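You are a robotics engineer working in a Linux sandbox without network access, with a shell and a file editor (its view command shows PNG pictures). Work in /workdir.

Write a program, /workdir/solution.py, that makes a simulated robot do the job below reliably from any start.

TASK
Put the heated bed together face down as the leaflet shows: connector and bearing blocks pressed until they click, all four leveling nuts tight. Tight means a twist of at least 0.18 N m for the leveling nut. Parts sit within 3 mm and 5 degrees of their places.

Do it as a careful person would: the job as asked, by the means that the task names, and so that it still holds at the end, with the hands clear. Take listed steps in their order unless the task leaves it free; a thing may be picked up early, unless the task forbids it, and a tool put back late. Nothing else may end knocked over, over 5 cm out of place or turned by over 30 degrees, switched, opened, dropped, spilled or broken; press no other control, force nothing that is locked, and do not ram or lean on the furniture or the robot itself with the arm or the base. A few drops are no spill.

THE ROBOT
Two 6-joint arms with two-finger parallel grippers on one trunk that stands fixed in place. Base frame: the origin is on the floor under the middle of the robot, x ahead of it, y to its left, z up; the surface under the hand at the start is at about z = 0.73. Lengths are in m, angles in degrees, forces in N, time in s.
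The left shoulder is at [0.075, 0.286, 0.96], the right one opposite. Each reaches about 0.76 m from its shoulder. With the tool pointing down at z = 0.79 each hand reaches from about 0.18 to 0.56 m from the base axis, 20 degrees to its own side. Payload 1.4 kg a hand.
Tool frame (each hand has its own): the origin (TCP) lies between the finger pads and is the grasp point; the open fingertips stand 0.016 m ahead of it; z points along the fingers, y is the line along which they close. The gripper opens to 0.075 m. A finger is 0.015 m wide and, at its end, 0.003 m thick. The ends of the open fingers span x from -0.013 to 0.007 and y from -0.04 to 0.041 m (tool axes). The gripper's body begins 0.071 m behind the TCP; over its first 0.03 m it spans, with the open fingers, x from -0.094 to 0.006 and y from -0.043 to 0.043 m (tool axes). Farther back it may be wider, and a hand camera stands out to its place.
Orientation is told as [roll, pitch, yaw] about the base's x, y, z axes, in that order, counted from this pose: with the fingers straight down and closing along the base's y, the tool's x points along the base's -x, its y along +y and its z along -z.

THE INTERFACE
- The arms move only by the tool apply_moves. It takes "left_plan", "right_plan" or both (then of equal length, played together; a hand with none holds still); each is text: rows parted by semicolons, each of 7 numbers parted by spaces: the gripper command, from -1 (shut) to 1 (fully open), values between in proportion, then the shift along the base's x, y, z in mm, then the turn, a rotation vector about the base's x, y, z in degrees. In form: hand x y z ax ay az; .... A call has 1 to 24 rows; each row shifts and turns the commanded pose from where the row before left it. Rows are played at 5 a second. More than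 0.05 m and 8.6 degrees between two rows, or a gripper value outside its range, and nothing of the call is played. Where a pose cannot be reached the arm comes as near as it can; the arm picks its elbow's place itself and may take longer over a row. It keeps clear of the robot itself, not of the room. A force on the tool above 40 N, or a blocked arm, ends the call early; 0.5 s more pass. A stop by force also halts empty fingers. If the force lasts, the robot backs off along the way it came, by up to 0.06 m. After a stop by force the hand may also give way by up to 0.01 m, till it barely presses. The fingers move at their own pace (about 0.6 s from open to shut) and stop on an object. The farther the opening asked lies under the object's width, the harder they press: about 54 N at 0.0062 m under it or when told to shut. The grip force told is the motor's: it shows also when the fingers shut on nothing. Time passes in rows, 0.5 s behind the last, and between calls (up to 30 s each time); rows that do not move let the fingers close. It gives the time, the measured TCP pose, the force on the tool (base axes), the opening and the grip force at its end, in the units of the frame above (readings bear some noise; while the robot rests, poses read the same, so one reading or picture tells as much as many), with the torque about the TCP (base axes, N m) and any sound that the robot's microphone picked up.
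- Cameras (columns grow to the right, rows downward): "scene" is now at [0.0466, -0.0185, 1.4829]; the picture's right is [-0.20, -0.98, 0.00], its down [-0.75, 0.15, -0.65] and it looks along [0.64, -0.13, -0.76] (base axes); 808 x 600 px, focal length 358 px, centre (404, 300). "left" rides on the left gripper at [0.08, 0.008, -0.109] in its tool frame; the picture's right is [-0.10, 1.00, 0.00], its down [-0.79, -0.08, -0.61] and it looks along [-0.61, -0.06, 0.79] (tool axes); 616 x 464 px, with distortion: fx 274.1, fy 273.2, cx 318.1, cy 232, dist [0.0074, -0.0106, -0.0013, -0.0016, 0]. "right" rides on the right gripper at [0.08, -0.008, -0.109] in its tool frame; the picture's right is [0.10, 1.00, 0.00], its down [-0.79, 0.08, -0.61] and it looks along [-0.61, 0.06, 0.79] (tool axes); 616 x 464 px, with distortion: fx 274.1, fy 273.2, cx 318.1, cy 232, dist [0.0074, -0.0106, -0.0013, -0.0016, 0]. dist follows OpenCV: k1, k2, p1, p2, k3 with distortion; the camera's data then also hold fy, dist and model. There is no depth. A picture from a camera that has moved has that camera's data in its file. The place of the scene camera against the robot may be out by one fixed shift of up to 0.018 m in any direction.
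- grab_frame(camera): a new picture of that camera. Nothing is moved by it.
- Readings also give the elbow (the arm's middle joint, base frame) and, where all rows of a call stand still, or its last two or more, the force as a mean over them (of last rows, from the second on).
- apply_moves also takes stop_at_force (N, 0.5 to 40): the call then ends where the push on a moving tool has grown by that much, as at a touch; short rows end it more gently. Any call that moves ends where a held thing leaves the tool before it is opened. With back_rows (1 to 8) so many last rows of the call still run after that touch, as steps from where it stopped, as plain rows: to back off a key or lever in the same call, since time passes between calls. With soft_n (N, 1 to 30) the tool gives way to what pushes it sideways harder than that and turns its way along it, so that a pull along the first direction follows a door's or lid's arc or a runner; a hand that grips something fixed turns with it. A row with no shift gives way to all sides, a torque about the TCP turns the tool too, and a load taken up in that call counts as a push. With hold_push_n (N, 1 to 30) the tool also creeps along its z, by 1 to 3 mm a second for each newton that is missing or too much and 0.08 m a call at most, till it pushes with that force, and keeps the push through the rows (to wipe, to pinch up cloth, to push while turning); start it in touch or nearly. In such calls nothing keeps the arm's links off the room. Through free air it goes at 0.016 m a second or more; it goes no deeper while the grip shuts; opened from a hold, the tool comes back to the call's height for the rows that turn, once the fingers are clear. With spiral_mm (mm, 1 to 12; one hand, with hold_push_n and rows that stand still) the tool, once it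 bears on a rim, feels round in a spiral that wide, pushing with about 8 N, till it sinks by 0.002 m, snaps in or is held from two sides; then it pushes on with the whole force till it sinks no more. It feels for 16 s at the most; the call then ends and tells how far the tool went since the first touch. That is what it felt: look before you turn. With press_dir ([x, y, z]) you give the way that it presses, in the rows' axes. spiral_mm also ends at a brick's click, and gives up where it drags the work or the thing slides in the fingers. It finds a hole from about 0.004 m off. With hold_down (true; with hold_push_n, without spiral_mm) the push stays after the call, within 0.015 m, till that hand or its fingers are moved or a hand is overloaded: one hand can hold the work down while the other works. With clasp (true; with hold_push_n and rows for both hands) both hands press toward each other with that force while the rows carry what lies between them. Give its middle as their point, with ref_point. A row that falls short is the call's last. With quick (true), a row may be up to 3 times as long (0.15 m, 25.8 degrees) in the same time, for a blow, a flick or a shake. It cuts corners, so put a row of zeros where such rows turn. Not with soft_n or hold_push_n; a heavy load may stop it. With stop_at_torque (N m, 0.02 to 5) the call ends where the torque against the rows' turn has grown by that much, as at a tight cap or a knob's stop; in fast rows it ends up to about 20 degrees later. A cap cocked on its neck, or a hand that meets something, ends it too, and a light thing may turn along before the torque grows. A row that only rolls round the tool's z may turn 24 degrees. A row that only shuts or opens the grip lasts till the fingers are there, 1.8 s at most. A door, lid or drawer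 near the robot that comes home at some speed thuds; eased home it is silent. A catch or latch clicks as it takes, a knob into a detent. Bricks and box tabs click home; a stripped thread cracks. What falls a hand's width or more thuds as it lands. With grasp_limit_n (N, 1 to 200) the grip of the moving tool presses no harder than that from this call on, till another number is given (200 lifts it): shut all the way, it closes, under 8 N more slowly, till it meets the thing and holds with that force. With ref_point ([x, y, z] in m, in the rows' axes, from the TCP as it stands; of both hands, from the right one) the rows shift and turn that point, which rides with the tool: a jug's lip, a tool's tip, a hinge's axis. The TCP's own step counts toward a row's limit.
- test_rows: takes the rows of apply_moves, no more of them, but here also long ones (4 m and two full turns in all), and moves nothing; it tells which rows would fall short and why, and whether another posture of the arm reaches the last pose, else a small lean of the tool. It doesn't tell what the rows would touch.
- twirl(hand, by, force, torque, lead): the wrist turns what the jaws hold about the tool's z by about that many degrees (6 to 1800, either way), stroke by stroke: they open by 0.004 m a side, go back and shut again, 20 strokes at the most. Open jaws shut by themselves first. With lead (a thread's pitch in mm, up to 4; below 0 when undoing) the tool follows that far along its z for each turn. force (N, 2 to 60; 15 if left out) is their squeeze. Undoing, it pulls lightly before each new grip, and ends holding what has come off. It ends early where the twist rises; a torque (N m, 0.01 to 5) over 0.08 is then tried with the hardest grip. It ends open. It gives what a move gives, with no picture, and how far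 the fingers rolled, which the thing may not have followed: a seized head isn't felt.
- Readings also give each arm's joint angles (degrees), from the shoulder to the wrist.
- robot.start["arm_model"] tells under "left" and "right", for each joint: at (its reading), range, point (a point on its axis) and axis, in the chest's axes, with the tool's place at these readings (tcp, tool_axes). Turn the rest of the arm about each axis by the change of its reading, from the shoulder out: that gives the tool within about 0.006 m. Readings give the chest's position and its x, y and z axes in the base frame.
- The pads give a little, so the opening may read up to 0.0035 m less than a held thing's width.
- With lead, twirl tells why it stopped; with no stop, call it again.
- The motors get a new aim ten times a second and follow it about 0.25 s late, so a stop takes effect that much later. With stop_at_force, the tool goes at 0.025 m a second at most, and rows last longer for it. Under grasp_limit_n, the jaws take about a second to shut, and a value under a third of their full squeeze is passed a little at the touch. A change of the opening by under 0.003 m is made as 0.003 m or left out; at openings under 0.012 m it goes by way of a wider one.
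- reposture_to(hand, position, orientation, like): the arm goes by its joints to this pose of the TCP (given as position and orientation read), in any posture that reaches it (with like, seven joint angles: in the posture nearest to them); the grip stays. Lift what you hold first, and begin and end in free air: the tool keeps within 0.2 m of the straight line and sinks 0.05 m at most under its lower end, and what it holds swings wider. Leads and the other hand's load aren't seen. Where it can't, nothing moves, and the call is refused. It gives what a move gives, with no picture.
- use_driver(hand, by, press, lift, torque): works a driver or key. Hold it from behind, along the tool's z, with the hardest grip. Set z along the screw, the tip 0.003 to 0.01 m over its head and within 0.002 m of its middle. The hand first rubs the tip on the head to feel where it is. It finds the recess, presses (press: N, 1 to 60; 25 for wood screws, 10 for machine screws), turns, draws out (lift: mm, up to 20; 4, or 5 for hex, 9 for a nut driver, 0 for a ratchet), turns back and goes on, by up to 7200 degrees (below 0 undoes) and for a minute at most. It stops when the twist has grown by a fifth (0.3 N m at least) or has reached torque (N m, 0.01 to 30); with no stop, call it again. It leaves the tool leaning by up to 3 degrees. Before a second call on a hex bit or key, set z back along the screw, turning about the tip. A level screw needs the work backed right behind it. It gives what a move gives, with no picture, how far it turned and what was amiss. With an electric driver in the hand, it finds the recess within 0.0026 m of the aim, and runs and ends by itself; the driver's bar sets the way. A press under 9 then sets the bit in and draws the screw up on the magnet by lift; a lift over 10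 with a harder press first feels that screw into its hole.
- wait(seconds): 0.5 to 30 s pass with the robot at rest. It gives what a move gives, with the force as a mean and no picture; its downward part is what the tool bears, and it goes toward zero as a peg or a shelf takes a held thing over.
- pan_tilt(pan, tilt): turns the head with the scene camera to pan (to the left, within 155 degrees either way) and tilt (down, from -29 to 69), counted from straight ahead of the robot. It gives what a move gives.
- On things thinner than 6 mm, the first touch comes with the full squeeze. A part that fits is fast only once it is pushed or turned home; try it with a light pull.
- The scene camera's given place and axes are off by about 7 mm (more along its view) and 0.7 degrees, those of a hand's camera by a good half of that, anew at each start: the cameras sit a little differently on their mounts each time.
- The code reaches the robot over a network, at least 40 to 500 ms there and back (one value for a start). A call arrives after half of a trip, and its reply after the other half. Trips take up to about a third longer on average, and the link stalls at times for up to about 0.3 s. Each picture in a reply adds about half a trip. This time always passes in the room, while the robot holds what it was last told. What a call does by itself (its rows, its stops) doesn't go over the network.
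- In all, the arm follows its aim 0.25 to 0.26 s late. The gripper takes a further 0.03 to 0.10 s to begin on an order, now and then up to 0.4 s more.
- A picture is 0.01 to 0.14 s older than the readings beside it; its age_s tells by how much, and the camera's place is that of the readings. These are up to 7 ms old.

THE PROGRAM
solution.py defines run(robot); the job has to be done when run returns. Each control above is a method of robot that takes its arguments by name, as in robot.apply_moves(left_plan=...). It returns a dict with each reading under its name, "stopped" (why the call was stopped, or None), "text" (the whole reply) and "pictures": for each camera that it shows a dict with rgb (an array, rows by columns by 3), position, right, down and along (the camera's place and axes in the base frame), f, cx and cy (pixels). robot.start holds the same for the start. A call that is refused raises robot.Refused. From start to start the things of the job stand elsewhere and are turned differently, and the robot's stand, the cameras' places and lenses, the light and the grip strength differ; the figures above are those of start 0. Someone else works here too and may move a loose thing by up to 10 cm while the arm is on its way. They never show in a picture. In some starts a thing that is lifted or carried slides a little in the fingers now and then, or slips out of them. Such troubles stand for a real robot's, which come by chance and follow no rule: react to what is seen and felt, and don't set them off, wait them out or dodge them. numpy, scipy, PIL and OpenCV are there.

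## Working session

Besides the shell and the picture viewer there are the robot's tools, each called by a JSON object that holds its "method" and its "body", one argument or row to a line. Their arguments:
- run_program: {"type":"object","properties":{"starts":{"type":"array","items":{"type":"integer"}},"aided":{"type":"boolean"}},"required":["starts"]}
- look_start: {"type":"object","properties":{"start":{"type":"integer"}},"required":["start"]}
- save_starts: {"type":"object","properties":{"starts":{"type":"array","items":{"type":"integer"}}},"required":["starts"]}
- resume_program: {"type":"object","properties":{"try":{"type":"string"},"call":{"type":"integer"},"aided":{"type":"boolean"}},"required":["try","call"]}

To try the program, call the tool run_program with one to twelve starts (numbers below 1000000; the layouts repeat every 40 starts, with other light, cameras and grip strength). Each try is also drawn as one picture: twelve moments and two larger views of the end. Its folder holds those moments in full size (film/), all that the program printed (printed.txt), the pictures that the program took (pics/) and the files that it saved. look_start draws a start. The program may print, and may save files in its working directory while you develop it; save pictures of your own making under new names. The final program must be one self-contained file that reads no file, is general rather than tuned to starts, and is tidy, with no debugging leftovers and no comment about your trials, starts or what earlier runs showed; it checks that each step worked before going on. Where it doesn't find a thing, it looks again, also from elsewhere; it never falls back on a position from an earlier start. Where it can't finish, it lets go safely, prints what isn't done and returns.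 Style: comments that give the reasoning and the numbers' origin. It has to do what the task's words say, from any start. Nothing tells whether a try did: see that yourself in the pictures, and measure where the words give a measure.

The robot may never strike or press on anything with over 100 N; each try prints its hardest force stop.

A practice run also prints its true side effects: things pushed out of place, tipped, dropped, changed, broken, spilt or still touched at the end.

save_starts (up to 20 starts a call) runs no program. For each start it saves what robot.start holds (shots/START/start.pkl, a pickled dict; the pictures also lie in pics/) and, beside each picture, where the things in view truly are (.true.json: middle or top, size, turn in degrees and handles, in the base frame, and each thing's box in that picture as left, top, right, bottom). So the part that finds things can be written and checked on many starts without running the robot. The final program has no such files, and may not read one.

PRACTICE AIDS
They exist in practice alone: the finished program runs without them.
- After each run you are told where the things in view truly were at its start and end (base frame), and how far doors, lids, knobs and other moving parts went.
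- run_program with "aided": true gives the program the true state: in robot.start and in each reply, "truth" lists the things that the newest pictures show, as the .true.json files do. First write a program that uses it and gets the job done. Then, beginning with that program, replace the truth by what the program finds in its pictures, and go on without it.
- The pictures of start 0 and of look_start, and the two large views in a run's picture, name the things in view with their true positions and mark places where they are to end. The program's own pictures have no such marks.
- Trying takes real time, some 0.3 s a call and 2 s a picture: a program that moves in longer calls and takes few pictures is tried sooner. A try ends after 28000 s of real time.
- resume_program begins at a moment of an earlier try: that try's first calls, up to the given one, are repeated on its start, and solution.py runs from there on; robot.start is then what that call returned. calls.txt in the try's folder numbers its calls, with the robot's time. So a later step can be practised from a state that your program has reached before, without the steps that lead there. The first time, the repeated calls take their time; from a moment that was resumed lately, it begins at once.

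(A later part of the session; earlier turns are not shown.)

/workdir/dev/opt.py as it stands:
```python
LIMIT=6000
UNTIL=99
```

```bash
cd /workdir; cat src/70_grasps.py src/75_handling.py
```

```text
# ---------------------------------------------------------------------------
# Choosing how to hold a part. One grip has to suit both where it lies and where
# it goes; if none does, the part is set down in between, the other way up, turned,
# or where the other arm can take it.
# ---------------------------------------------------------------------------

class Terrain:
    """What stands on the table, as maps with cells of 1 mm: for each height, how far it is to the nearest thing
    that reaches higher. Things count as solid right down, so where the hand has room it can also come and go
    straight from above. things: (shape, pose). bold: the hand keeps only a third of its usual distance."""

    CORNER, CELLS = np.array([0.05, -0.65]), (850, 1300)

    def __init__(self, things, bold=False):
        self.bold = bold
        stand = ARM_STAND, pose(p=(8 * MM, 0, 0))  # the robot keeps its hands further off itself than they need be
        solids = [apply(T, solid) for shape, T in [*things, stand] for solid in shape.solids]
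        tops = np.array([max(round(2 * solid[:, 2].max() / MM) * MM / 2, TABLE_Z + MM) for solid in solids])
        self.levels, free = np.r_[TABLE_Z, np.unique(tops)], np.ones(self.CELLS, np.uint8)
        self.maps = np.zeros((len(self.levels) + 1, *self.CELLS), np.uint8)  # in half mm
        self.maps[-1] = 255
        for i in range(len(self.levels) - 1, 0, -1):
            for solid in itertools.compress(solids, tops == self.levels[i]):
                outline = ((solid[:, :2] - self.CORNER)[:, ::-1] / MM * 16).round().astype(np.int32, order="C")
                cv2.fillConvexPoly(free, cv2.convexHull(outline), 0, shift=4)
            self.maps[i] = cv2.convertScaleAbs(cv2.distanceTransform(free, cv2.DIST_L2, 5), alpha=2)

    def distance(self, points):
        cells = np.clip(((points[..., :2] - self.CORNER) / MM).round(), 0, np.subtract(self.CELLS, 1)).astype(int)
        return self.maps[np.searchsorted(self.levels, points[..., 2]), cells[..., 0], cells[..., 1]] * (MM / 2)

    def room(self, tools, opening):
        """For an array of tool poses, by how much the hand could be off sideways without touching anything."""
        points, beside, below = gripper_points(round(opening / MM))
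        beside, below, rooms = beside / (3 if self.bold else 1), below / (3 if self.bold else 1), []
        for T in np.array_split(np.asarray(tools), len(tools) // 1000 + 1):
            rooms.append((self.distance(apply_all(T, points) - below[:, None] * UP) - beside).min(1))
        return np.concatenate(rooms)

    def best_opening(self, T, width):
        """The opening that leaves the fingers most room inside and outside, and that room."""
        openings = np.minimum(width + np.array([4, 6, 8, 11, 14, 18, 23, 28]) * MM, FULL_OPENING)
        rooms = np.array([self.room([T], opening)[0] for opening in openings])
        best = (rooms + 0.1 * openings).argmax()
        return openings[best], rooms[best]


class Grips:
    """All ways to pinch a kind of part, as arrays by pinch and by the tool's tilt about the closing line.
    tool: the tool's pose on the part. point, width: what is pinched. cost: less is firmer. firm: good for mounting.
    bold: also with the very tips and edges of the pads, which will do to get a part into the open."""

    TILTS = rad(np.arange(0, 360, 6))
    # How far the fingertips go past the point and how far beside it they are, in mm.
    FIRM, SLIGHT = [(2.5, 0), (4.5, 0), (7, 0), (10, 0)], [(1, 0), (1.5, -3.5), (1.5, 3.5), (4, -4), (4, 4)]

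    def __init__(self, kind, bold):
        pinches = []
        for turn, width, points in kind.holds:
            skin, _, _ = gripper_points(round(width + 6))
            ways = itertools.product(points.items(), (0, 180) if kind.period else (0,), self.FIRM + self.SLIGHT * bold)
            for (point, cost), side, (past, aside) in ways:
                axes = [tool_axes(rad(turn + side), tilt) for tilt in self.TILTS]
                tools = np.array([pose(R, (point + R @ (aside, 0, past - 16)) * MM) for R in axes])
                clear = [kind.shape.distance(apply(T, skin)).min() > 2 * MM for T in tools]
                costs = np.where(clear, cost + 4 / past + 0.5 * abs(aside), np.inf)
                pinches.append((tools, np.array(point) * MM, width * MM, costs, (past, aside) in self.FIRM))
        self.tool, self.point, self.width, self.cost, self.firm = map(np.array, zip(*pinches))


grips_for = functools.lru_cache(None)(Grips)


def twins(kind, T):
    """The poses in which the part looks the same as at T. For round parts, those with their y about level."""
    if not kind.period:
        T = T @ pose(rot_z(math.atan2(T[2, 1], T[2, 0])))
    poses = [T @ pose(rot_z(turn)) for turn in np.arange(0, 2 * np.pi - 1e-6, kind.period or rad(15))]
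    if kind in (SHORT_SPACER, TALL_SPACER) and T[2, 2] < 0.9:
        poses += [P @ pose(rot_x(np.pi), 2 * kind.shape.centre) for P in poses]
    return [P for P in poses if kind.period or abs(P[2, 1]) < 0.25]


def posture_costs(arm, tools, bold=False):
    """For an array of tool poses: infinite unless the arm can be there and 35 mm above; else a cost that grows
    near the joints' limits, and as the wrist leaves its stiffest place, which is over the fingertips."""
    q = np.array([arm.joints(tools), arm.joints(shifted(tools, 35 * MM * UP))])
    spare = np.nan_to_num(np.minimum(q - JOINT_LOW, JOINT_HIGH - q), nan=-1).min(0)
    slant = np.arccos(np.clip(-tools[:, 2, :3] @ unit(WRIST_TO_TCP), -1, 1))
    costs = (np.exp(-spare / rad(12)).sum(1) + (slant / rad(30)) ** 2 + (q[0, :, 4] / rad(45)) ** 2
             + (tools[:, 2, 1] / 0.2) ** 2)
    return np.where((spare > -0.6 * RESERVE * bold).all(1), costs, np.inf)


def stance_costs(cell, grips, poses, terrain, gaps=(4, 7, 11), weight=0.4):
    """What it costs to have the hand on the part at these poses, by arm, pose, pinch and tilt.
    gaps: between pad and part, in mm; the best counts. weight: how much the arm's posture matters."""
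    poses = np.array(poses)
    costs = np.full((2, len(poses), *grips.cost.shape), np.inf, np.float32)
    for i, (tools, width) in enumerate(zip(grips.tool, grips.width)):
        # Beyond a tilt of 55 degrees the camera is in the table.
        upward = poses[:, 2, :3] @ tools[:, :3, 1:3]
        steep = (upward[..., 1] < -0.57) & (np.abs(upward[..., 0]) < 0.55)
        tilt, at = np.nonzero(steep & np.isfinite(grips.cost[i, :, None]))
        T = poses[at] @ tools[tilt]
        postures = np.array([posture_costs(arm, T, terrain.bold) * weight for arm in cell.arms.values()])
        for arm, failed in cell.mishaps[-4:]:
            alike = (T[:, :3, :3] * failed[:3, :3]).sum((1, 2)) > 1 + 2 * math.cos(rad(20))
            postures[SIDES.index(arm.side)] += 2 * alike
        some = np.isfinite(postures).any(0)
        room = np.max([terrain.room(T[some], min(width + 2 * gap * MM, FULL_OPENING)) for gap in gaps], axis=0)
        tight = np.where(room > MM, 3 * np.exp((MM - room) / (1.5 * MM)) + 0.5 * np.exp(-room / (8 * MM)), np.inf)
        costs[:, at[some], i, tilt[some]] = postures[:, some] + tight
    return costs


def free_places(cell, kind, terrain):
    """Level places with room around them, spread over what the arms reach well. They are on the board or on
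    the 9 cm of table before its middle, as the table ends or other things lie further off."""
    local = np.stack(np.meshgrid(np.arange(-0.34, 0.341, 0.01), np.arange(-0.24, 0.141, 0.01), 0), -1).reshape(-1, 3)
    points = apply(cell.board, local)
    points[:, 2] = ground(cell.board, points)
    room = terrain.distance(points + MM * UP) - kind.shape.radius
    usable = (np.abs((np.abs(local[:, :2]) - BOARD_HALF).max(1)) > kind.shape.radius + 8 * MM) & (room > 14 * MM)
    usable &= (local[:, 1] > -BOARD_HALF[1]) | (np.abs(local[:, 0]) < 0.22)
    # The white connector is seen better on the board than on the white table.
    costs = np.where(usable, -2 * np.minimum(room, 0.05) + 0.02 * (kind is CONNECTOR) * (points[:, 2] < BOARD_Z), 9)
    wishes = [(0.33, 0)] + [(x, out * y) for x, y in ((0.36, 0.08), (0.34, 0.2), (0.45, 0.22), (0.42, 0.34))
                            for out in (1, -1)]
    best = {(costs + np.linalg.norm(points[:, :2] - wish, axis=1)).argmin() for wish in wishes}
    return [points[i] for i in sorted(best) if usable[i]]


def stations(cell, kind, terrain):
    """The poses in which a part can be set down; and for each the number of its station, which twins share."""
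    poses, numbers = [], []
    for place, rest in itertools.product(free_places(cell, kind, terrain), kind.rests):
        for turn in headings(kind, rest, rad(30)):
            T = pose(rot_z(turn) @ rest)
            T = shifted(T, place - np.r_[apply(T, kind.shape.centre)[:2], lowest(kind, T)])
            number = len(poses)
            poses += twins(kind, T)
            numbers += [number] * (len(poses) - number)
    return np.array(poses), np.array(numbers)


class Carry:
    """One move of a part. start, goal: its poses. final: the goal is the one asked for, not a station."""

    def __init__(self, arm, grips, pinch, tilt, start, goal, final, cost, bold):
        self.arm, self.start, self.goal, self.final, self.cost, self.bold = arm, start, goal, final, cost, bold
        self.tool, self.point, self.width = grips.tool[pinch, tilt], grips.point[pinch], grips.width[pinch]


# The hand can tilt by 48 degrees one way and 36 the other before it meets the table, not quite enough to stand
# a part up. So a part may be set down leaning by one or two steps of tilt, from which it drops onto its foot.
LEANS = {0: 0.0, 1: 0.6, -1: 0.6, 2: 1.8, -2: 1.8}
REGRIP_COST = 1.5


def next_carry(cell, part, goals=None, reserved=(), bold=False):
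    """The first carry on the cheapest way to one of the goal poses, by way of three stations at most. Without
    goals, the part only has to get off the reserved things. bold: in taking it; that is tried if nothing else does."""
    kind, grips, starts = part.kind, grips_for(part.kind, bold), twins(part.kind, part.pose)
    takes = stance_costs(cell, grips, starts, Terrain(cell.things(), bold))
    terrain = Terrain(cell.things(part) + list(reserved))
    finals = stance_costs(cell, grips, goals, terrain, (2,), 1.0) if goals else np.full_like(takes, np.inf)
    first, direct = takes.min(1) + grips.cost, np.where(grips.firm[:, None], finals.min(1), np.inf)
    onward = direct  # by arm and grip: the cost of all that follows once the part is held that way
    if np.isfinite(first).any() and not (first + direct).min() < (direct + grips.cost).min() + 2 * REGRIP_COST:
        poses, numbers = stations(cell, kind, terrain)
        if len(poses):
            stances = stance_costs(cell, grips, poses, terrain, (8,))
            puts = functools.reduce(np.minimum, (np.roll(stances, -lean, -1) + cost for lean, cost in LEANS.items()))
            puts += REGRIP_COST + 0.5 * (poses[:, 2, 2] < 0.99)[:, None, None]
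            for _ in range(3):
                rest = np.full(len(poses), np.inf if goals else 0.0)
                np.minimum.at(rest, numbers, (stances + (grips.cost + onward)[:, None]).min((0, 2, 3)))
                via = puts + rest[numbers, None, None].astype(np.float32)
                onward = np.minimum(direct, via.min(1))
    a, pinch, tilt = best = np.unravel_index((first + onward).argmin(), first.shape)
    if not np.isfinite((first + onward)[best]):
        if not bold:
            return next_carry(cell, part, goals, reserved, True)
        raise Trouble(f"no grip brings the {kind.name} to its place")
    final = bool(direct[best] <= onward[best])
    if final:
        goal = goals[finals[a, :, pinch, tilt].argmin()]
    else:
        at = via[a, :, pinch, tilt].argmin()
        lean = min(LEANS, key=lambda n: stances[a, at, pinch, (tilt + n) % len(Grips.TILTS)] + LEANS[n])
        goal = poses[at] @ grips.tool[pinch, (tilt + lean) % len(Grips.TILTS)] @ inverse(grips.tool[pinch, tilt])
        goal = shifted(goal, (lowest(kind, poses[at]) - lowest(kind, goal)) * UP)
    start = starts[takes[a, :, pinch, tilt].argmin()]
    return Carry(cell.arms[SIDES[a]], grips, pinch, tilt, start, goal, final, (first + onward)[best] + 5 * bold, bold)


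def within_grasp(cell, part, things, bold=False):
    """Whether a hand could take the part if only these things stood about."""
    grips, terrain = grips_for(part.kind, bold), Terrain(things, bold)
    return np.isfinite(stance_costs(cell, grips, twins(part.kind, part.pose), terrain)).any()


# ---------------------------------------------------------------------------
# Taking and setting down. Squeezes are in N: a light one first, so that a part is
# centred rather than flipped; a firm one, in which parts do not slide; and the
# hardest, for pressing.
# ---------------------------------------------------------------------------

LIGHT, FIRM, HARDEST = 10, 35, 200
TCP, TIPS = np.zeros(3), np.array([0, 0, 16 * MM])


def grips_it(arm, width):
    """The pads give by up to 3.5 mm; a part that sits askew reads a little wider."""
    return -5 * MM < arm.opening - width < 2.5 * MM


def hover_over(arm, terrain, T, opening, least):
    """Brings the open hand over T, at least that high and with 9 mm of room, which a glide's end needs."""
    heights = least + np.arange(0, 50, 4) * MM
    ways = [shifted(T, height * UP) for height in heights if arm.solve(shifted(T, height * UP), -RESERVE) is not None]
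    if not ways:
        raise Trouble(f"the {arm.side} hand does not reach {T[:3, 3].round(2)}")
    travel(arm, arm.reach(ways[np.minimum(terrain.room(ways, opening), 9 * MM).argmax()]), exact=True)


def descend(arm, T, room):
    """Straight down to T. A glide may stray by some mm; with less room than that the way is made in pulses."""
    if room > 9 * MM:
        straight(arm, T, free=True)
    else:
        for height in np.arange(-arm.gap(T, TCP)[2], 3 * MM, -5 * MM):
            arm.aim(shifted(T, height * UP), TCP, (max(0.4 * room, MM), rad(3), rad(3)), (-2 * MM, 2 * MM), 4)
    settle(arm, T)


def settle(arm, T):
    arm.aim(T, TCP, (1.2 * MM, rad(2.5), rad(2.5)), (-1.2 * MM, 0.9 * MM), 5)


def fit_held(sight, expected, point, fresh, swings):
    """The pose of a part that is pinched at that point of its own, and how well it fits. The pads leave it two
    ways to move: to slide between them, and to swing about the closing line. fresh: they have just shut on it.
    swings: from which to search the whole length of the pads."""
    closing, pinch = sight.view.tool[:3, 1], apply(expected, point)
    level = unit(np.cross(closing, UP))
    axes = np.array([level, closing, np.cross(level, closing)]).T  # level between the pads, across them, up
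    doubt = functools.partial(spread, axes=axes, lever=apply(expected, sight.shape.centre) - pinch)
    if fresh:  # it still stands on the table
        starts = [shifted(expected, axes @ (a, b, 0) * MM) for a in np.arange(-3, 3.1, 0.75) for b in range(-2, 3)]
        start = max(starts, key=lambda T: sight.score(T) - 0.015 * norm((T - expected)[:3, 3]) / MM)
        return refine([sight], start, doubt((0.7, 1, 0.02), (0.1, 0.1, 0.4)), reaches=(3, 2, 1.5))
    # What lies behind the part draws its edges this way and that, so only a clear gain counts; for a swing, which
    # a single picture tells least, a larger one.
    fits = [(sight.score(expected) + 0.09, expected, sight.score(expected))]
    starts = [(expected, 0.04, (0.05, 0.3, 0.4))]
    for swing in swings:
        swung = turned(expected, rot(closing * swing), pinch)
        slides = (shifted(swung, axes[:, 2] * slide) for slide in np.arange(-12, 6.1, 0.75) * MM)
        starts.append((max(slides, key=sight.score), 0, (0.1, 0.5, 1)))
    for (start, bonus, shift), turn in itertools.product(starts, (0.1, 2)):
        T, score = refine([sight], start, doubt(shift, (0.2, turn, 0.2)), reaches=(3, 2, 1.5))
        change = difference(T @ pose(p=point), expected @ pose(p=point))
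        slide, swing = norm(change[:3]) / MM, deg(norm(change[3:]))
        fits.append((score + bonus - 0.007 * slide - 0.004 * swing - min(0.04 * swing, 0.1), T, score))
    return max(fits, key=lambda fit: fit[0])[1:]


class Hold:
    """A part in a hand. seen: its pose in the hand camera's axes, which no error of the arm's model touches."""

    def __init__(self, cell, part, carry):
        self.cell, self.part, self.carry, self.arm, self.kind = cell, part, carry, carry.arm, part.kind
        # The squeeze has turned the part square to the pads and centred it, more exactly than a picture tells.
        T = inverse(self.arm.tool()) @ part.pose
        pinch, square = apply(T, carry.point), turn_onto(T[:3, :3] @ carry.tool[:3, 1], np.eye(3)[1])
        self.on_tool = shifted(turned(T, square, pinch), -pinch * (0, 1, 0))
        self.seen = inverse(self.arm.camera()) @ self.pose
        self.view = self.first_score = None
        self.felt = False  # whether a touch has told its distance from the camera
        self.earlier_sounds = len(cell.sounds)

    @property
    def snapped(self):
        """Whether the part has been heard to snap in, and not to pop out again."""
        return self.cell.sounds[self.earlier_sounds:][-1:] in (["snap"], ["click"])

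    @property
    def pose(self):
        return self.arm.tool() @ self.on_tool

    @property
    def point(self):
        return self.on_tool[:3, 3]

    def tool_for(self, T):
        return T @ inverse(self.on_tool)

    def suits(self, tool, terrain):
        """Whether the hand reaches that pose and has room there."""
        return self.arm.solve(tool, -RESERVE) is not None and terrain.room([tool], self.carry.width)[0] > -MM

    def look(self, slid=False, **options):
        """Measures the part in the fingers, and the plate in the same picture. Gives the part's pose.
        slid: it may have slid or swung, being carried or pressed."""
        if not grips_it(self.arm, self.carry.width):
            raise Trouble(f"the {self.kind.name} has slipped out of the fingers")
        fresh, swings = self.view is None, []
        view = self.view = self.cell.look(self.arm, [(self.kind.shape, self.pose)], **options)
        sight, expected = Sight(view, self.kind, self.cell.assembly()), view.pose @ self.seen
        if not fresh:  # chance edges can pass for a swung part, so that is tried only if it fits less well than it did
            kept = sight.score(expected) / self.first_score
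            swings = rad(np.arange(-27, 28, 9)) if kept < 0.5 + 0.25 * slid else [0.0] * slid
        T, score = fit_held(sight, expected, self.carry.point, fresh, swings)
        self.first_score = self.first_score or max(score, FITS)
        shot(view, self.kind, T, f'{score:.2f} {view.on_plate}')  #D
        P('   look', score, view.on_plate, 'S' * options.get('strained', 0), 'moved', sighted(self, difference(T, expected)), len(swings), truth_gap(self.cell, Part(self.kind, T)))  #D
        if score < 0.15:
            raise Trouble(f"the {self.kind.name} does not sit in the fingers as it should")
        self.seen, self.part.pose = inverse(view.pose) @ T, T
        if options.get("strained"):
            self.on_tool = self.on_tool @ inverse(expected) @ T
        else:
            self.on_tool = inverse(self.arm.tool()) @ T
        return T

    def misjudged(self, off, doubt):
        """A picture tells the part's distance from the camera only to some 1.5 mm. Touching something tells more:
        off is how far it was last seen from where it must be, doubt how well that is known in x, y and z (mm).
        Gives the slide along the line of sight that makes up for it."""
        ray, weights = unit(self.part.centre - self.view.eye), np.array(doubt, float) ** -2
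        prior = (0.5 if self.felt else 1.5) ** -2
        return ray * np.clip(-(ray * weights) @ off / ((ray * weights) @ ray + prior), -4 * MM, 4 * MM)

    def correct(self, slide):
        self.part.pose = shifted(self.part.pose, slide)
        self.seen = inverse(self.view.pose) @ self.part.pose
        self.on_tool = shifted(self.on_tool, self.view.tool[:3, :3].T @ slide)
        P('   depth fix', slide * 1e3)  #D

    def loosen(self, place):
        """Opens the fingers a little for a moment, in which the part settles at that place on the plate."""
        self.arm.set_opening(self.carry.width + 3 * MM)
        self.arm.set_opening(0)
        self.view = self.cell.look(self.arm, [(self.kind.shape, self.pose)], strained=True, at_plate=True)
        self.part.pose = self.cell.plate @ place
        self.seen, self.on_tool = (inverse(T) @ self.part.pose for T in (self.view.pose, self.view.tool))
        P('  loosened', self.arm.opening * 1e3, self.view.on_plate, truth_gap(self.cell, self.part))  #D

    def travel(self, tool):
        travel(self.arm, self.arm.reach(tool), apply(self.on_tool, self.kind.shape.corners), exact=True)

    def lift(self, height):
        """Straight up, or down, by that much."""
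        if self.snapped:
            raise Trouble(f"the {self.kind.name} is fast, and would take the bed along")
        return straight(self.arm, shifted(self.arm.tool(), height * UP), 4 * MM)

    def let_go(self):
        """Opens as far as there is room, and leaves straight upwards. The part has to be entered where it is."""
        opening, _ = Terrain(self.cell.things()).best_opening(self.arm.tool(), self.carry.width)
        self.arm.set_opening(opening)
        self.cell.hold = None
        rise(self.arm, 35 * MM)


def measure_again(cell, arm, part, reach):
    """Sets a loose part's place right by a picture from where the hand is. False unless it shows within reach."""
    view, kind = cell.look(arm), part.kind
    doubt = spread((2, 2, 0.02), (0.02, 0.02, 3))  # a single picture tells nothing new of height and lean
    sights = [Sight(view, kind, cell.assembly())]
    starts = [part.pose, *likely_poses(sights, [part.pose[:3, :3]], part.centre, reach, 1)]
    (T, score), other = (refine(sights, start, doubt) for start in starts)
    T, score = other if other[1] > score + 0.05 else (T, score)
    P('  take', kind.name, score, mmdeg(difference(T, part.pose)), view.on_plate, 'open', arm.opening * 1e3, truth_gap(cell, Part(kind, T))); shot(view, kind, T, f'take {score:.2f}')  #D
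    # One that has moved by over 5 mm may also lean another way now, so it has to fit all the better.
    if score < np.clip(0.06 * norm((T - part.pose)[:3, 3]) / MM, 0.3, 0.5):
        return False
    part.pose = T
    return True


def take(cell, part, carry):
    """Picks the part up. It is measured once more from above, as it may have been moved, and from between the
    fingers, where the camera's own place no longer matters."""
    arm, kind, part.pose = cell.use(carry.arm), part.kind, carry.start
    terrain = Terrain(cell.things(), carry.bold)
    opening, room = terrain.best_opening(part.pose @ carry.tool, carry.width)
    arm.set_opening(opening, LIGHT)
    cell.doubtful.append(part)
    tips = hand_points(part.pose @ carry.tool, opening)[:, 2].min()
    hover_over(arm, terrain, part.pose @ carry.tool, opening, highest(kind, part.pose) + 5 * MM - tips)
    if not measure_again(cell, arm, part, 9 * MM):
        raise Trouble(f"the {kind.name} is no longer where it was")
    descend(arm, part.pose @ carry.tool, room)
    measure_again(cell, arm, part, 5 * MM)
    settle(arm, part.pose @ carry.tool)
    arm.set_opening(0)
    arm.set_opening(0, FIRM)
    P('  shut', arm.opening * 1e3, carry.width * 1e3, arm.reading('grip_force'))  #D
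    if not grips_it(arm, carry.width):
        arm.set_opening(opening)
        raise Trouble(f"the fingers did not get hold of the {kind.name}")
    cell.loose.remove(part)
    hold = cell.hold = Hold(cell, part, carry)
    hold.look()
    rise(arm, 25 * MM)
    return hold


def set_down(hold, goal):
    """Sets the part down at that pose, with the hand as it was planned, and makes sure how it came to lie."""
    cell, arm, kind = hold.cell, hold.arm, hold.kind
    planned, terrain = goal @ hold.carry.tool, Terrain(cell.things())
    hold.travel(shifted(planned, 20 * MM * UP))
    with contextlib.suppress(Trouble):  # however it sits, this is the way to put it right
        hold.look(slid=True)
    # If the part has swung in the fingers, the hand makes up for that as far as it has room.
    swing = rotvec(hold.tool_for(goal)[:3, :3] @ planned[:3, :3].T)
    for share in (1, 0.6, 0.3, 0):
        tool = turned(planned, rot(share * swing), goal[:3, 3])
        tool = shifted(tool, (lowest(kind, goal) - lowest(kind, tool @ hold.on_tool)) * UP)
        if hold.suits(tool, terrain):
            break
    straight(arm, shifted(tool, 6 * MM * UP), 5 * MM)
    arm.aim(tool, hold.point, (3 * MM, rad(2), rad(8)), (1.5 * MM, 6 * MM), 4)
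    arm.lower(3 * MM - arm.gap(tool, hold.point)[2], hold.point)
    P('  set', mmdeg(difference(hold.pose, goal)))  #D
    hold.part.pose = hold.pose
    cell.loose.append(hold.part)
    cell.doubtful.append(hold.part)
    hold.let_go()
    cell.loose.remove(hold.part)
    part = examine(cell, kind, hold.part.centre, thorough=True)
    if part is None:
        raise Trouble(f"the {kind.name} is not where it was set down")
    return part
```

```bash
cd /workdir; ls runs | tail -12; ls runs/043_start98 | head -40; grep -n "TROUBLE" runs/043_start98/log.txt; tail -n 30 runs/043_start98/log.txt | cut -c1-220; head -c 1500 runs/043_start98/calls.txt
```

```text
041_start99
042_start85
043_start101
043_start102
043_start107
043_start81
043_start84
043_start88
043_start90
043_start94
043_start96
043_start98
c00_134.pkl
c01_177.pkl
c02_290.pkl
c03_318.pkl
c04_349.pkl
c05_380.pkl
c06_424.pkl
c06_478.pkl
c07_533.pkl
c08_576.pkl
c08_637.pkl
c09_1024.pkl
c10_1203.pkl
calls.txt
film
film.png
gauge.txt
glides.txt
log.txt
looks.pkl
pics
printed.txt
pulses.txt
s
solution.py
193:TROUBLE the right arm was stopped on its way: stopped in row 8 (right hand): the held thing left the tool; the commanded pose is now the measured one 812.7 assemble do mount put_on travel travel
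254:TROUBLE the bearing block has slipped out of the fingers 1084.2 assemble do mount put_on fit_block feel_top line_up look
542:TROUBLE the leveling nut or the plate is not where it should be 2508.6 assemble do screw_down stroke grip_at look
543:TROUBLE the bed plate is not to be made out 2548.6 assemble take_stock check_plate
544:TROUBLE the bed plate is not to be made out 2587.7 assemble take_stock check_plate
545:TROUBLE the bed plate is not to be made out 2627.0 assemble take_stock check_plate
546:TROUBLE the bed plate is not to be made out 2666.4 assemble take_stock check_plate
547:TROUBLE the bed plate is not to be made out 2707.1 assemble take_stock check_plate
548:TROUBLE the bed plate is not to be made out 2746.8 assemble take_stock check_plate
549:TROUBLE the bed plate is not to be made out 2786.2 assemble take_stock check_plate
550:TROUBLE the bed plate is not to be made out 2826.0 assemble take_stock check_plate
551:TROUBLE the bed plate is not to be made out 2866.0 assemble take_stock check_plate
  nut 2314.5 0.75 76 [ 0.1 -0.   4.2 -0.3 -0.7 -0. ] gap [-0.8 -0.5 -1.3] #1279 TRUE-mine [-0.   0.2  4. ] tilt 0 yaw -0
  stroke True 0.56 [-4.4, -1.2, -0.4] [0.03, -0.1, 0.04]
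  nut 2338.6 0.76 72 [ 0.1  0.2  3.6 -0.3 -0.6 -0. ] gap [-1.2 -2.5 -1.7] #1288 TRUE-mine [-0.  -0.8  4. ] tilt 0 yaw -0
  stroke True 0.6 [-4.0, -0.4, -0.1] [-0.05, 0.22, 0.01]
  nut 2359.9 0.73 80 [ 0.2  0.   3.4 -0.1 -0.6 -0. ] gap [-1.4 -0.4 -1.3] #1297 TRUE-mine [-0.  -0.8  4. ] tilt 0 yaw -0
  stroke True 0.5 [-5.5, -1.8, -1.0] [0.02, -0.03, 0.06]
  nut 2384.3 0.76 73 [ 0.2  0.   3.  -0.4 -0.5 -0. ] gap [-1.5 -1.  -1.8] #1306 TRUE-mine [ 1.  -0.8  3. ] tilt 0 yaw -0
  stroke True 0.65 [-4.5, -1.6, -1.0] [0.0, 0.11, 0.05]
  nut 2408.3 0.75 77 [ 0.1 -0.   2.5 -0.5 -0.6 -0. ] gap [-0.3 -1.9 -2. ] #1316 TRUE-mine [ 1.  -0.8  3. ] tilt 0 yaw -0
  stroke True 0.69 [-5.4, -3.6, -0.4] [0.12, -0.14, 0.07]
  nut 2433.2 0.74 83 [ 0.2  0.2  2.  -0.1 -0.6 -0. ] gap [-3.3 -2.4 -2.4] #1326 TRUE-mine [ 1.  -0.8  2. ] tilt 0 yaw -0
  stroke True 0.52 [-4.5, -1.3, -0.2] [-0.08, 0.14, 0.05]
  nut 2458.3 0.74 81 [ 0.   0.2  1.8 -0.1 -0.5  0. ] gap [-0.8 -1.6 -2.1] #1336 TRUE-mine [ 1.  -0.8  2. ] tilt 0 yaw -0
  stroke True 0.74 [-2.9, -1.6, 0.0] [0.0, 0.11, 0.05]
  nut 2487.4 0.74 90 [ 0.1  0.2  1.3 -0.2 -0.6 -0. ] gap [-1.3 -1.4 -2.1] #1349 TRUE-mine [-1.   0.1  2. ] tilt 0 yaw -0
  stroke True 0.37 [-5.5, -2.6, 0.9] [0.08, -0.17, 0.03]
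TEXT #1356 2507.2 apply_moves ['heard: pop']
TEXT #1357 2508.6 apply_moves ['heard: snap']
  nut 2508.6 0.22 None [ 0.3  0.2  2.1 -0.2  0.1  0. ] gap [-2.1  3.5 -1.5] #1358 TRUE-mine [-0.5 -0.8  1. ] tilt 0 yaw -0
TROUBLE the leveling nut or the plate is not where it should be 2508.6 assemble do screw_down stroke grip_at look
TROUBLE the bed plate is not to be made out 2548.6 assemble take_stock check_plate
TROUBLE the bed plate is not to be made out 2587.7 assemble take_stock check_plate
TROUBLE the bed plate is not to be made out 2627.0 assemble take_stock check_plate
TROUBLE the bed plate is not to be made out 2666.4 assemble take_stock check_plate
TROUBLE the bed plate is not to be made out 2707.1 assemble take_stock check_plate
TROUBLE the bed plate is not to be made out 2746.8 assemble take_stock check_plate
TROUBLE the bed plate is not to be made out 2786.2 assemble take_stock check_plate
TROUBLE the bed plate is not to be made out 2826.0 assemble take_stock check_plate
TROUBLE the bed plate is not to be made out 2866.0 assemble take_stock check_plate
END 1505 2874.1 cpu 237.94
1 1.3 s pan_tilt
2 5.1 s apply_moves
3 8.1 s apply_moves
4 8.3 s grab_frame
5 13.6 s apply_moves
6 13.9 s grab_frame
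7 18.6 s apply_moves
8 18.9 s grab_frame
9 22.1 s apply_moves
10 22.3 s grab_frame
11 25.5 s apply_moves
12 25.8 s grab_frame
13 31.5 s apply_moves
14 32.5 s apply_moves
15 32.8 s grab_frame
16 36.5 s apply_moves
17 36.8 s grab_frame
18 40.0 s apply_moves
19 40.3 s grab_frame
20 43.8 s apply_moves
21 44.0 s grab_frame
22 47.8 s apply_moves
23 48.0 s grab_frame
24 51.8 s apply_moves
25 55.7 s apply_moves
26 56.0 s grab_frame
27 60.5 s apply_moves
28 60.8 s grab_frame
29 64.4 s apply_moves
30 64.7 s grab_frame
31 68.5 s apply_moves
32 68.8 s grab_frame
33 73.9 s apply_moves
34 74.2 s grab_frame
35 77.4 s apply_moves
36 77.6 s grab_frame
37 80.4 s apply_moves
38 80.7 s grab_frame
39 86.4 s apply_moves
40 87.8 s apply_moves
41 88.0 s grab_frame
42 91.8 s apply_moves
43 92.1 s grab_frame
44 101.7 s apply_moves
45 105.7 s apply_moves
46 106.0 s grab_frame
47 109.0 s apply_moves
48 109.2 s grab_frame
49 112.0 s apply_moves
50 112.2 s grab_frame
51 116.1 s apply_moves
52 119.3 s apply_moves
53 119.5 s grab_frame
54 122.8 s apply_moves
55 123.0 s grab_frame
56 126.0 s apply_moves
57 126.2 s grab_frame
58 130.0 s apply_moves
59 133.6 s apply_moves
60 133.9 s grab_frame
61 138.8 s apply_moves
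62 139.1 s grab_frame
63 142.7 s apply_moves
64 142.9 s grab_frame
65 148.0 s apply_moves
66 148.2 s grab_frame
67 151.6 s apply_moves
68 151.9 s grab_frame
69 157.4 s apply_moves
70
```

```bash
cd /workdir; cat tmp/rl.py; cat tmp/ed.py; cat build.py; cat res.sh; cat dev/tools.py | head -120
```

```text
"""loading of runs: views with poses"""
import sys,glob,json,pickle,os
sys.path.insert(0,'/workdir/dev')
src=''.join(open(f).read() for f in sorted(glob.glob('/workdir/src/*.py')))
exec(''.join(l for l in src.splitlines(True) if not l.rstrip().endswith('#D'))); exec(open('/workdir/dev/tools.py').read())
def P(*a,file='log'):
    if file=='log': print(*[round(float(x),2) if isinstance(x,(float,np.floating)) else x for x in a])
def pic_files(run):
    calls=[int(l.split()[0]) for l in open(f'/workdir/runs/{run}/calls.txt') if 'grab_frame' in l]
    fs=sorted(glob.glob(f'/workdir/runs/{run}/pics/*.png'),key=lambda f:int(os.path.basename(f).split('_')[0])); fs=[f for f in fs if not os.path.basename(f).startswith('000')]
    return dict(zip(calls[-len(fs):],fs))
def read_view(f):
    p=json.load(open(f[:-4]+'.json')); p['rgb']=cv2.imread(f)[...,::-1].copy(); return View(p)
def looks(run,lo=0,hi=99999):
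    arms=restore(None,sorted(glob.glob(f'/workdir/runs/{run}/c[01]*.pkl'))[-1]).arms
    fs=pic_files(run); f=open(f'/workdir/runs/{run}/looks.pkl','rb')
    while True:
        try: n,name,kind,T,vp,tool,op,side=pickle.load(f)
        except EOFError: return
        if lo<=n<=hi and n in fs:
            v=read_view(fs[n]); v.pose,v.opening,v.call,v.name,v.kind,v.T,v.side=vp,op,n,name,named()[kind],T,side
            v.hand=inverse(arms[side].mount@moved(np.eye(4),arms[side].errors[MOUNT]))
            for s in (1,-1): v.cover(apply(v.tool,finger(op,s)*MM),3)
            yield v
def cell_at(run,call):
    cs=sorted(glob.glob(f'/workdir/runs/{run}/c[01]*.pkl'),key=lambda f:int(f[:-4].split('_')[-1]))
    cs=[c for c in cs if int(c[:-4].split('_')[-1])<=call] or cs[:1]
    return restore(None,cs[-1])
def posed_view(run,call,cell,opening=0.06,fs=None):
    f=(fs or pic_files(run))[call]; v=read_view(f); side='left' if 'left' in f else 'right'; arm=cell.arms[side]
    q=joints_for(side,v.pose@inverse(arm.mount)); v.arm,v.state,v.opening,v.call=arm,(q,weight_torques(side,q),np.zeros(6)),opening,call
    cell.mark_hand(v); return v
def sub(f,a,b,n=1):
    f='/workdir/'+f; s=open(f).read(); assert s.count(a)>=1,(f,a); assert n==0 or s.count(a)==n,(f,a,s.count(a)); open(f,'w').write(s.replace(a,b))
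def cut(f,a,b,new):
    f='/workdir/'+f; s=open(f).read(); assert s.count(a)==1,(f,a,s.count(a)); i=s.index(a); j=s.index(b,i+1) if b else len(s); open(f,'w').write(s[:i]+new+s[j:])
"""build.py final -> solution.py without lines marked #D;  build.py a b -> with them and dev/a.py, dev/b.py appended."""
import sys,glob,re
s=''.join(open(f).read() for f in sorted(glob.glob('/workdir/src/*.py')))
clean=''.join(l for l in s.splitlines(True) if not l.rstrip().endswith('#D'))
open('/workdir/dev/lib.py','w').write(clean)
if sys.argv[1:]==['final']: s=clean
else:
    for d in sys.argv[1:]: s+='\n\n'+open(f'/workdir/dev/{d}.py').read()
compile(s,'solution.py','exec'); compile(clean,'clean','exec'); open('/workdir/solution.py','w').write(s); print('built',len(s.splitlines()),'lines; long:',[i+1 for i,l in enumerate(clean.splitlines()) if len(l)>120])
#!/bin/bash
# res.sh 025_start8/c01_201.pkl UNTIL LIMIT
echo "FROM='$1'; UNTIL=${2:-99}; LIMIT=${3:-5000}" > /workdir/dev/opt.py; cd /workdir; python3 build.py tools full res opt
# ---- development helpers (not part of the final program)
import pickle,time,os,sys,traceback
np.set_printoptions(precision=1,suppress=True,linewidth=250)
KEY={RELIEF:'relief',CONNECTOR:'connector',SHORT_SPACER:'short',TALL_SPACER:'tall',CARRIAGE:'carriage',BLOCK:'block',NUT:'nut'}
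LOG={}; ROBOT=[None]; TRUE={}
def P(*a,file='log'):
    if file not in LOG: LOG[file]=open(file+'.txt','a')
    print(*[round(float(x),2) if isinstance(x,(float,np.floating)) else x for x in a],file=LOG[file],flush=True)
def mmdeg(d): return np.r_[d[:3]*1e3,deg(d[3:])]
def where(e): return ' '.join(f.name for f in traceback.extract_tb(e.__traceback__))
def crop(v,p,size=.08,out=130):
    w=max(int(size/v.pixel_size(p)),8); c=v.project(p)
    return cv2.resize(cv2.getRectSubPix(v.rgb,(w,w),tuple(np.clip(c,0,[615,463]))),(out,out),interpolation=cv2.INTER_CUBIC).clip(0,255)[...,::-1].astype(np.uint8).copy(),c,out/w
NSHOT=[0]
def shot(v,kind,T,name,size=None,out=260):
    im,c,s=crop(v,apply(T,kind.shape.centre),size or max(.06,kind.shape.radius*2.6),out)
    for u in (Sight(v,kind).edges(T)[1]-c)*s+(out-1)/2: cv2.circle(im,tuple((u*16).round().astype(int)),8,(0,255,255),-1,cv2.LINE_AA,4)
    n=getattr(v,'call',0); NSHOT[0]+=1
    pickle.dump((n,name,kind.name,T,v.pose,None if v.hand is None else v.tool,getattr(v,'opening',None),getattr(getattr(v,'arm',None),'side',None)),open('looks.pkl','ab'))
    cv2.putText(im,f'{n} {name}',(2,12),0,.45,(255,255,255)); os.makedirs('s',exist_ok=True); cv2.imwrite(f's/{n:04d}_{NSHOT[0]%100:02d}.jpg',im)
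def truth_gap(cell,part):
    r=ROBOT[0]; tag=f'#{r.calls}' if r else ''
    tr=[t for t in (r.truth if r else []) if 'size' in t]
    for t in tr:
        if t['name']=='heated bed plate': TRUE['W']=pose(rot_z(rad(t['yaw'])),(*t['centre'][:2],PLATE_Z))
    tr=[t for t in tr if KEY[part.kind] in t['name']]
    if not tr or 'W' not in TRUE: return tag
    T=TRUE['W']@inverse(cell.plate)@part.pose; c=apply(T,part.kind.shape.centre); t=min(tr,key=lambda t:norm(c-t['centre']))
    per=deg(part.kind.period) or 1
    return f"{tag} TRUE-mine {(t['centre']-c)*1e3} tilt {t['tilt']} yaw {(t['yaw']-deg(heading(T))+per/2)%per-per/2:.0f}"
class Counted:
    def __init__(s,robot): s._r=robot; s.calls=0; s.start=s.start0=robot.start; s.Refused=robot.Refused; s.last=None; s.truth=[]; s.time=0
    def __getattr__(s,n):
        f=getattr(s._r,n)
        def g(**k):
            s.calls+=1; r=s.last=f(**k); s.time=r.get('time',s.time)
            if r.get('pictures') and 'truth' in r: s.truth=r['truth']
            t=[l for l in r['text'].split('\n') if not l.startswith(('left','right','time','chest','head','stops so'))]
            if (t or r['stopped']) and n!='grab_frame': P('TEXT',f'#{s.calls}',r.get('time'),n,t)
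            return r
        return g
def named(): return {**{k.name:k for k in KINDS},**{'shape '+k.name:k.shape for k in KINDS},'rails':RAILS}
class Pk(pickle.Pickler):
    def persistent_id(s,o):
        if isinstance(o,Counted): return 'robot'
        if isinstance(o,(Kind,Shape)): return next((n for n,k in named().items() if k is o),None)
        if isinstance(o,type) and globals().get(o.__name__) is o: return 'class '+o.__name__
    def reducer_override(s,o):
        if globals().get(type(o).__name__) is type(o) and not isinstance(o,type):
            import copyreg; return copyreg._reconstructor,(type(o),object,None),o.__dict__
        return NotImplemented
def save(robot,obj,name):
    with open(f'{name}.pkl','wb') as f: Pk(f).dump((robot.calls,robot.start0,obj))
    P('SAVED',name,'call',robot.calls,'cpu',time.process_time())
def checkpoint(cell,name): save(cell.robot,cell,f'c{name}_{cell.robot.calls}')
def restore(robot,path):
    class U(pickle.Unpickler):
        def persistent_load(s,i):
            if i=='robot': return robot
            if i.startswith('class '): return globals()[i[6:]]
            return named()[i]
    n,st,obj=U(open(path,'rb')).load()
    if robot is not None: robot.calls=n; robot.start=robot.start0=st
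    if not hasattr(obj,'begun') and hasattr(obj,'mounted'): obj.begun=set(range(len(obj.mounted)))
    return obj
def sighted(h,d):
    s=unit((h.pose[:3,3]-h.arm.camera()[:3,3])*(1,1,0)); A=np.array([s,np.cross(UP,s),UP]); return mmdeg(np.r_[A@d[:3],A@d[3:]])
def counted(robot):
    snap=Cell.snap
    def s2(c,arm):
        v=snap(c,arm); v.call=c.robot.calls; return v
    Cell.snap=s2; ROBOT[0]=Counted(robot); return ROBOT[0]
```

```bash
cd /workdir; cat runs/0[34]*/log.txt | grep -o "heard: [a-z ,]*" | sort | uniq -c; for f in runs/0[34]*/log.txt; do n=$(grep -c "heard: .*pop" $f); [ $n -gt 0 ] && echo $f $n; done; sed -n 1348,1360p runs/043_start98/calls.txt; grep -n "spanner" runs/043_*/log.txt | cut -c1-120; cat src/40_finding.py | sed -n 170,297p
```

```text
      1 heard: pop
    170 heard: snap
      1 heard: thud
runs/043_start98/log.txt 1
1348 2487.4 s apply_moves
1349 2487.7 s grab_frame
1350 2489.8 s apply_moves
1351 2491.4 s apply_moves
1352 2497.8 s apply_moves
1353 2499.1 s apply_moves
1354 2500.7 s apply_moves
1355 2501.7 s reposture_to
1356 2507.2 s apply_moves
1357 2508.6 s apply_moves
1358 2508.9 s grab_frame
1359 2511.8 s apply_moves
1360 2513.8 s apply_moves
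runs/043_start101/log.txt:264:  spanner right 2.51 tilt 17.0 az 90.0 -90.0
runs/043_start101/log.txt:331:  spanner left 2.53 tilt 17.0 az 90.0 -90.0
runs/043_start101/log.txt:385:  spanner left 3.35 tilt 17.0 az 65.0 -65.0
runs/043_start101/log.txt:452:  spanner right 2.94 tilt 12.0 az 85.0 -85.0
runs/043_start102/log.txt:340:  spanner left 2.81 tilt 17.0 az 80.0 -80.0
runs/043_start102/log.txt:459:  spanner left 2.55 tilt 17.0 az 85.0 -95.0
runs/043_start102/log.txt:561:  spanner left 2.48 tilt 12.0 az 85.0 -95.0
runs/043_start102/log.txt:625:  spanner left 2.79 tilt 17.0 az 80.0 -80.0
runs/043_start107/log.txt:277:  spanner right 2.53 tilt 17.0 az 90.0 -90.0
runs/043_start107/log.txt:336:  spanner right 2.48 tilt 17.0 az 90.0 -80.0
runs/043_start107/log.txt:391:  spanner right 2.46 tilt 12.0 az 95.0 -85.0
runs/043_start107/log.txt:448:  spanner right 2.79 tilt 12.0 az 95.0 -85.0
runs/043_start81/log.txt:278:  spanner right 2.53 tilt 12.0 az 90.0 -90.0
runs/043_start81/log.txt:334:  spanner right 2.49 tilt 12.0 az 95.0 -85.0
runs/043_start81/log.txt:390:  spanner right 2.87 tilt 17.0 az 80.0 -70.0
runs/043_start81/log.txt:474:  spanner right 2.66 tilt 17.0 az 85.0 -85.0
runs/043_start84/log.txt:318:  spanner left 2.58 tilt 12.0 az 90.0 -90.0
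runs/043_start84/log.txt:378:  spanner left 3.39 tilt 17.0 az 65.0 -65.0
runs/043_start84/log.txt:442:  spanner left 2.51 tilt 17.0 az 90.0 -90.0
runs/043_start84/log.txt:504:  spanner left 2.5 tilt 12.0 az 85.0 -95.0
runs/043_start88/log.txt:331:  spanner left 2.63 tilt 17.0 az 90.0 -90.0
runs/043_start88/log.txt:387:  spanner right 3.22 tilt 17.0 az 75.0 -75.0
runs/043_start88/log.txt:451:  spanner right 2.52 tilt 12.0 az 95.0 -85.0
runs/043_start88/log.txt:503:  spanner left 2.5 tilt 12.0 az 95.0 -85.0
runs/043_start90/log.txt:316:  spanner right 2.97 tilt 17.0 az 75.0 -75.0
runs/043_start90/log.txt:380:  spanner right 2.52 tilt 17.0 az 90.0 -90.0
runs/043_start90/log.txt:432:  spanner left 2.51 tilt 12.0 az 85.0 -95.0
runs/043_start90/log.txt:489:  spanner left 3.08 tilt 17.0 az 80.0 -80.0
runs/043_start94/log.txt:312:  spanner right 3.02 tilt 17.0 az 80.0 -80.0
runs/043_start94/log.txt:365:  spanner right 2.48 tilt 12.0 az 90.0 -90.0
runs/043_start94/log.txt:420:  spanner left 2.5 tilt 17.0 az 85.0 -85.0
runs/043_start94/log.txt:500:  spanner left 2.83 tilt 17.0 az 85.0 -85.0
runs/043_start96/log.txt:284:  spanner right 2.89 tilt 17.0 az 80.0 -80.0
runs/043_start96/log.txt:439:  spanner right 2.55 tilt 12.0 az 90.0 -90.0
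runs/043_start96/log.txt:498:  spanner right 2.5 tilt 17.0 az 85.0 -85.0
runs/043_start96/log.txt:589:  spanner right 2.52 tilt 17.0 az 90.0 -90.0
runs/043_start98/log.txt:459:  spanner right 2.49 tilt 17.0 az 85.0 -85.0
runs/043_start98/log.txt:517:  spanner right 2.87 tilt 17.0 az 85.0 -85.0
    """The pose that fits the edges best, given its expected value and covariance (about the part's middle);
    and how well it fits."""
    middle = pose(p=sights[0].shape.centre)
    step = np.zeros(6) if start is None else difference(start @ middle, expected @ middle)
    for reach in reaches:
        T = moved(expected @ middle, step) @ inverse(middle)
        groups = [sight.edge_points(T, reach) for sight in sights]
        groups = [(view, into, points - middle[:3, 3], *rest) for view, into, points, *rest in groups]
        step, _, _ = fit_pose(expected @ middle, doubt, step, groups, reach / 3, rounds=2)
    T = moved(expected @ middle, step) @ inverse(middle)
    return T, np.mean([sight.score(T) for sight in sights])


def spread(shift, turn, axes=np.eye(3), lever=np.zeros(3)):
    """A pose's covariance from its doubts along and about these axes, in mm and degrees.
    lever: from the point about which the thing turns to its middle."""
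    A = np.kron(np.eye(2), axes)
    A[:3, 3:] = np.cross(axes.T, lever).T
    return A @ np.diag(np.r_[np.multiply(shift, (MM,) * 3), rad(np.multiply(turn, (1,) * 3))] ** 2) @ A.T


def likely_poses(sights, turns, point, reach, count):
    """Tries the part in each of these turns within reach of the point. Gives the best few poses."""
    centre, tried = sights[0].shape.centre, []
    for R in turns:
        T, score = pose(R, point - R @ centre), 0
        normal, wanted = np.diag([1e-3, 1e-3, 0.02]), np.zeros(3)  # with one picture, the height stays
        for sight in sights:
            size = sight.view.pixel_size(point)
            steps = np.arange(-reach / size, reach / size + 1, 2)
            shifts = np.stack(np.meshgrid(steps, steps), -1).reshape(-1, 2)
            scores = sight.match(T, shifts)
            score += scores.max()
            J = (sight.view.project(point + MM * np.eye(3)) - sight.view.project(point)).T / MM * size
            normal, wanted = normal + J.T @ J, wanted + J.T @ shifts[scores.argmax()] * size
        tried.append((score, shifted(T, np.linalg.solve(normal, wanted))))
    best = []
    for _, T in sorted(tried, key=lambda t: -t[0]):
        if len(best) < count and all(norm(difference(T, other)[3:]) > rad(16) for other in best):
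            best.append(T)
    return best


def board_edge(board, point):
    """How far the point lies outside the board's nearest edge, and that edge's outward direction."""
    local = apply(inverse(board), point)[:2]
    beyond = np.abs(local) - BOARD_HALF
    axis = beyond.argmax()
    return beyond[axis], board[:3, axis] * np.sign(local[axis])


def laid_flat(kind, T):
    """T turned about the part's middle into the rest that it is within 7 degrees of; None if there is none."""
    for rest in kind.rests:
        up = T[:3, :3] @ rest[2]
        if not kind.period and abs(rest[2, 2]) < 0.5:  # a round part may lie on any line of its side
            up = unit(UP - T[:3, 2] * T[2, 2])
        if angle_between(up, UP) < rad(7):
            return turned(T, turn_onto(up, UP), apply(T, kind.shape.centre))
    return None


def headings(kind, rest, step):
    """The turns about the vertical that make a difference to a part that lies this way."""
    span = kind.period if abs(rest[2, 2]) > 0.99 else np.pi if kind in (SHORT_SPACER, TALL_SPACER) else 2 * np.pi
    return np.arange(0, max(span - 1e-6, 1e-6), step)


def sunk(kind, T, board):
    """Whether the part would stick in the board or the table, by more than both are known to."""
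    points = apply(T, kind.shape.points)
    inside = (np.abs(apply(inverse(board), points)[:, :2]) < BOARD_HALF - 6 * MM).all(1)
    return (points[:, 2] < np.where(inside, BOARD_Z, TABLE_Z) - 4 * MM).any()


def marks_shown(kind, sight, T):
    """Up to about 0.3 where the part's marks face the camera and show; below 0 where they should and do not.
    The steel mirrors the board or the table, but is always less green than the block around it."""
    view, total = sight.view, 0.0
    shown = cv2.dilate(view.brass(), np.ones((5, 5))) - 0.5 if kind is NUT else 1 - 3.5 * view.greenness()
    for centre, r, normal in MARKS[kind]:
        ring = kind.shape.circle(np.array(centre) * MM, r * MM, np.abs(normal).argmax())[:, :3]
        facing, pixels = unit(apply(inverse(T), view.eye) - ring) @ normal, view.project(apply(T, ring))
        total += np.mean(np.clip(facing, 0, 0.6) * view.shows(pixels) * sample(shown, pixels))
    return total


def right_way_round(kind, sights, T):
    """Of the poses that look like T, the one that has its marks where they show; and whether that is beyond doubt."""
    fits = [refine(sights, T @ alike, spread(1.5, 3)) for alike in LOOK_ALIKES[kind]]
    worth = np.array([score + sum(marks_shown(kind, sight, T) for sight in sights) for T, score in fits])
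    worth += [0.06 * (T[2, 2] > 0.65) for T, _ in fits]  # parts mostly stand upright
    P('alikes', worth * 100, np.array([f[1] for f in fits]) * 100)  #D
    return *fits[worth.argmax()], np.diff(np.sort(worth))[-1] > 0.1


def fit_part(kind, views, board, point, blockers, thorough):
    """The pose of a part that lies near the point, how well that fits the pictures, and whether it is clear which
    way round it is. Parts lie flat or lean on the board's edge; thorough also tries further from the point, and
    leaning any way."""
    sights, leans = [Sight(view, kind, blockers) for view in views], [np.eye(3)]
    beyond, outward = board_edge(board, point)
    if thorough:
        leans += [rot(rot_z(a)[0] * rad(27)) for a in rad(np.arange(0, 360, 72))]
    elif abs(beyond) < kind.shape.radius + 6 * MM and kind is not CARRIAGE:
        leans += [rot(np.cross(UP, outward) * rad(lean)) for lean in (18, 36)]
    step, fits = min(rad(15), 4 * MM / kind.shape.radius) * (1.5 if thorough else 1), []
    for rests in (kind.rests[:1], kind.rests[1:]):  # the other rests are tried unless upright fits beyond doubt
        turns = [lean @ rot_z(turn) @ rest for rest in rests for turn in headings(kind, rest, step) for lean in leans]
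        if turns and not any(score > 0.8 for _, score in fits):
            starts = likely_poses(sights, turns, point, (22 if thorough else 11) * MM, 5)
            for T, score in (refine(sights, start, spread(4, 12)) for start in starts):
                # From most sides a block or nut looks the same upside down, which is by far the rarer way to lie.
                fits.append((T, score * (0.6 if sunk(kind, T, board) else 0.85 if T[2, 2] < -0.7 else 1)))
    (T, score), clear = max(fits, key=lambda fit: fit[1]), True
    if kind in LOOK_ALIKES and not sunk(kind, T, board):
        T, score, clear = right_way_round(kind, sights, T)
    flat = laid_flat(kind, T)
    if flat is None:
        return T, score, clear
    # What all but lies flat does lie flat, and its height is then known better than the pictures tell it.
    level, kept = refine(sights, flat, spread(2, (0.02, 0.02, 5)), reaches=(2, 1.5, 1.5))
    if kept < 0.85 * score:
        return T, score, clear
    sink = ground(board, apply(level, kind.shape.centre)) - lowest(kind, level)
    if kind is CARRIAGE and sink < -5 * MM:
        sink -= RAILS.corners[:, 2].min()
    return shifted(level, sink * UP * (abs(sink) < 5 * MM)), kept, clear
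```

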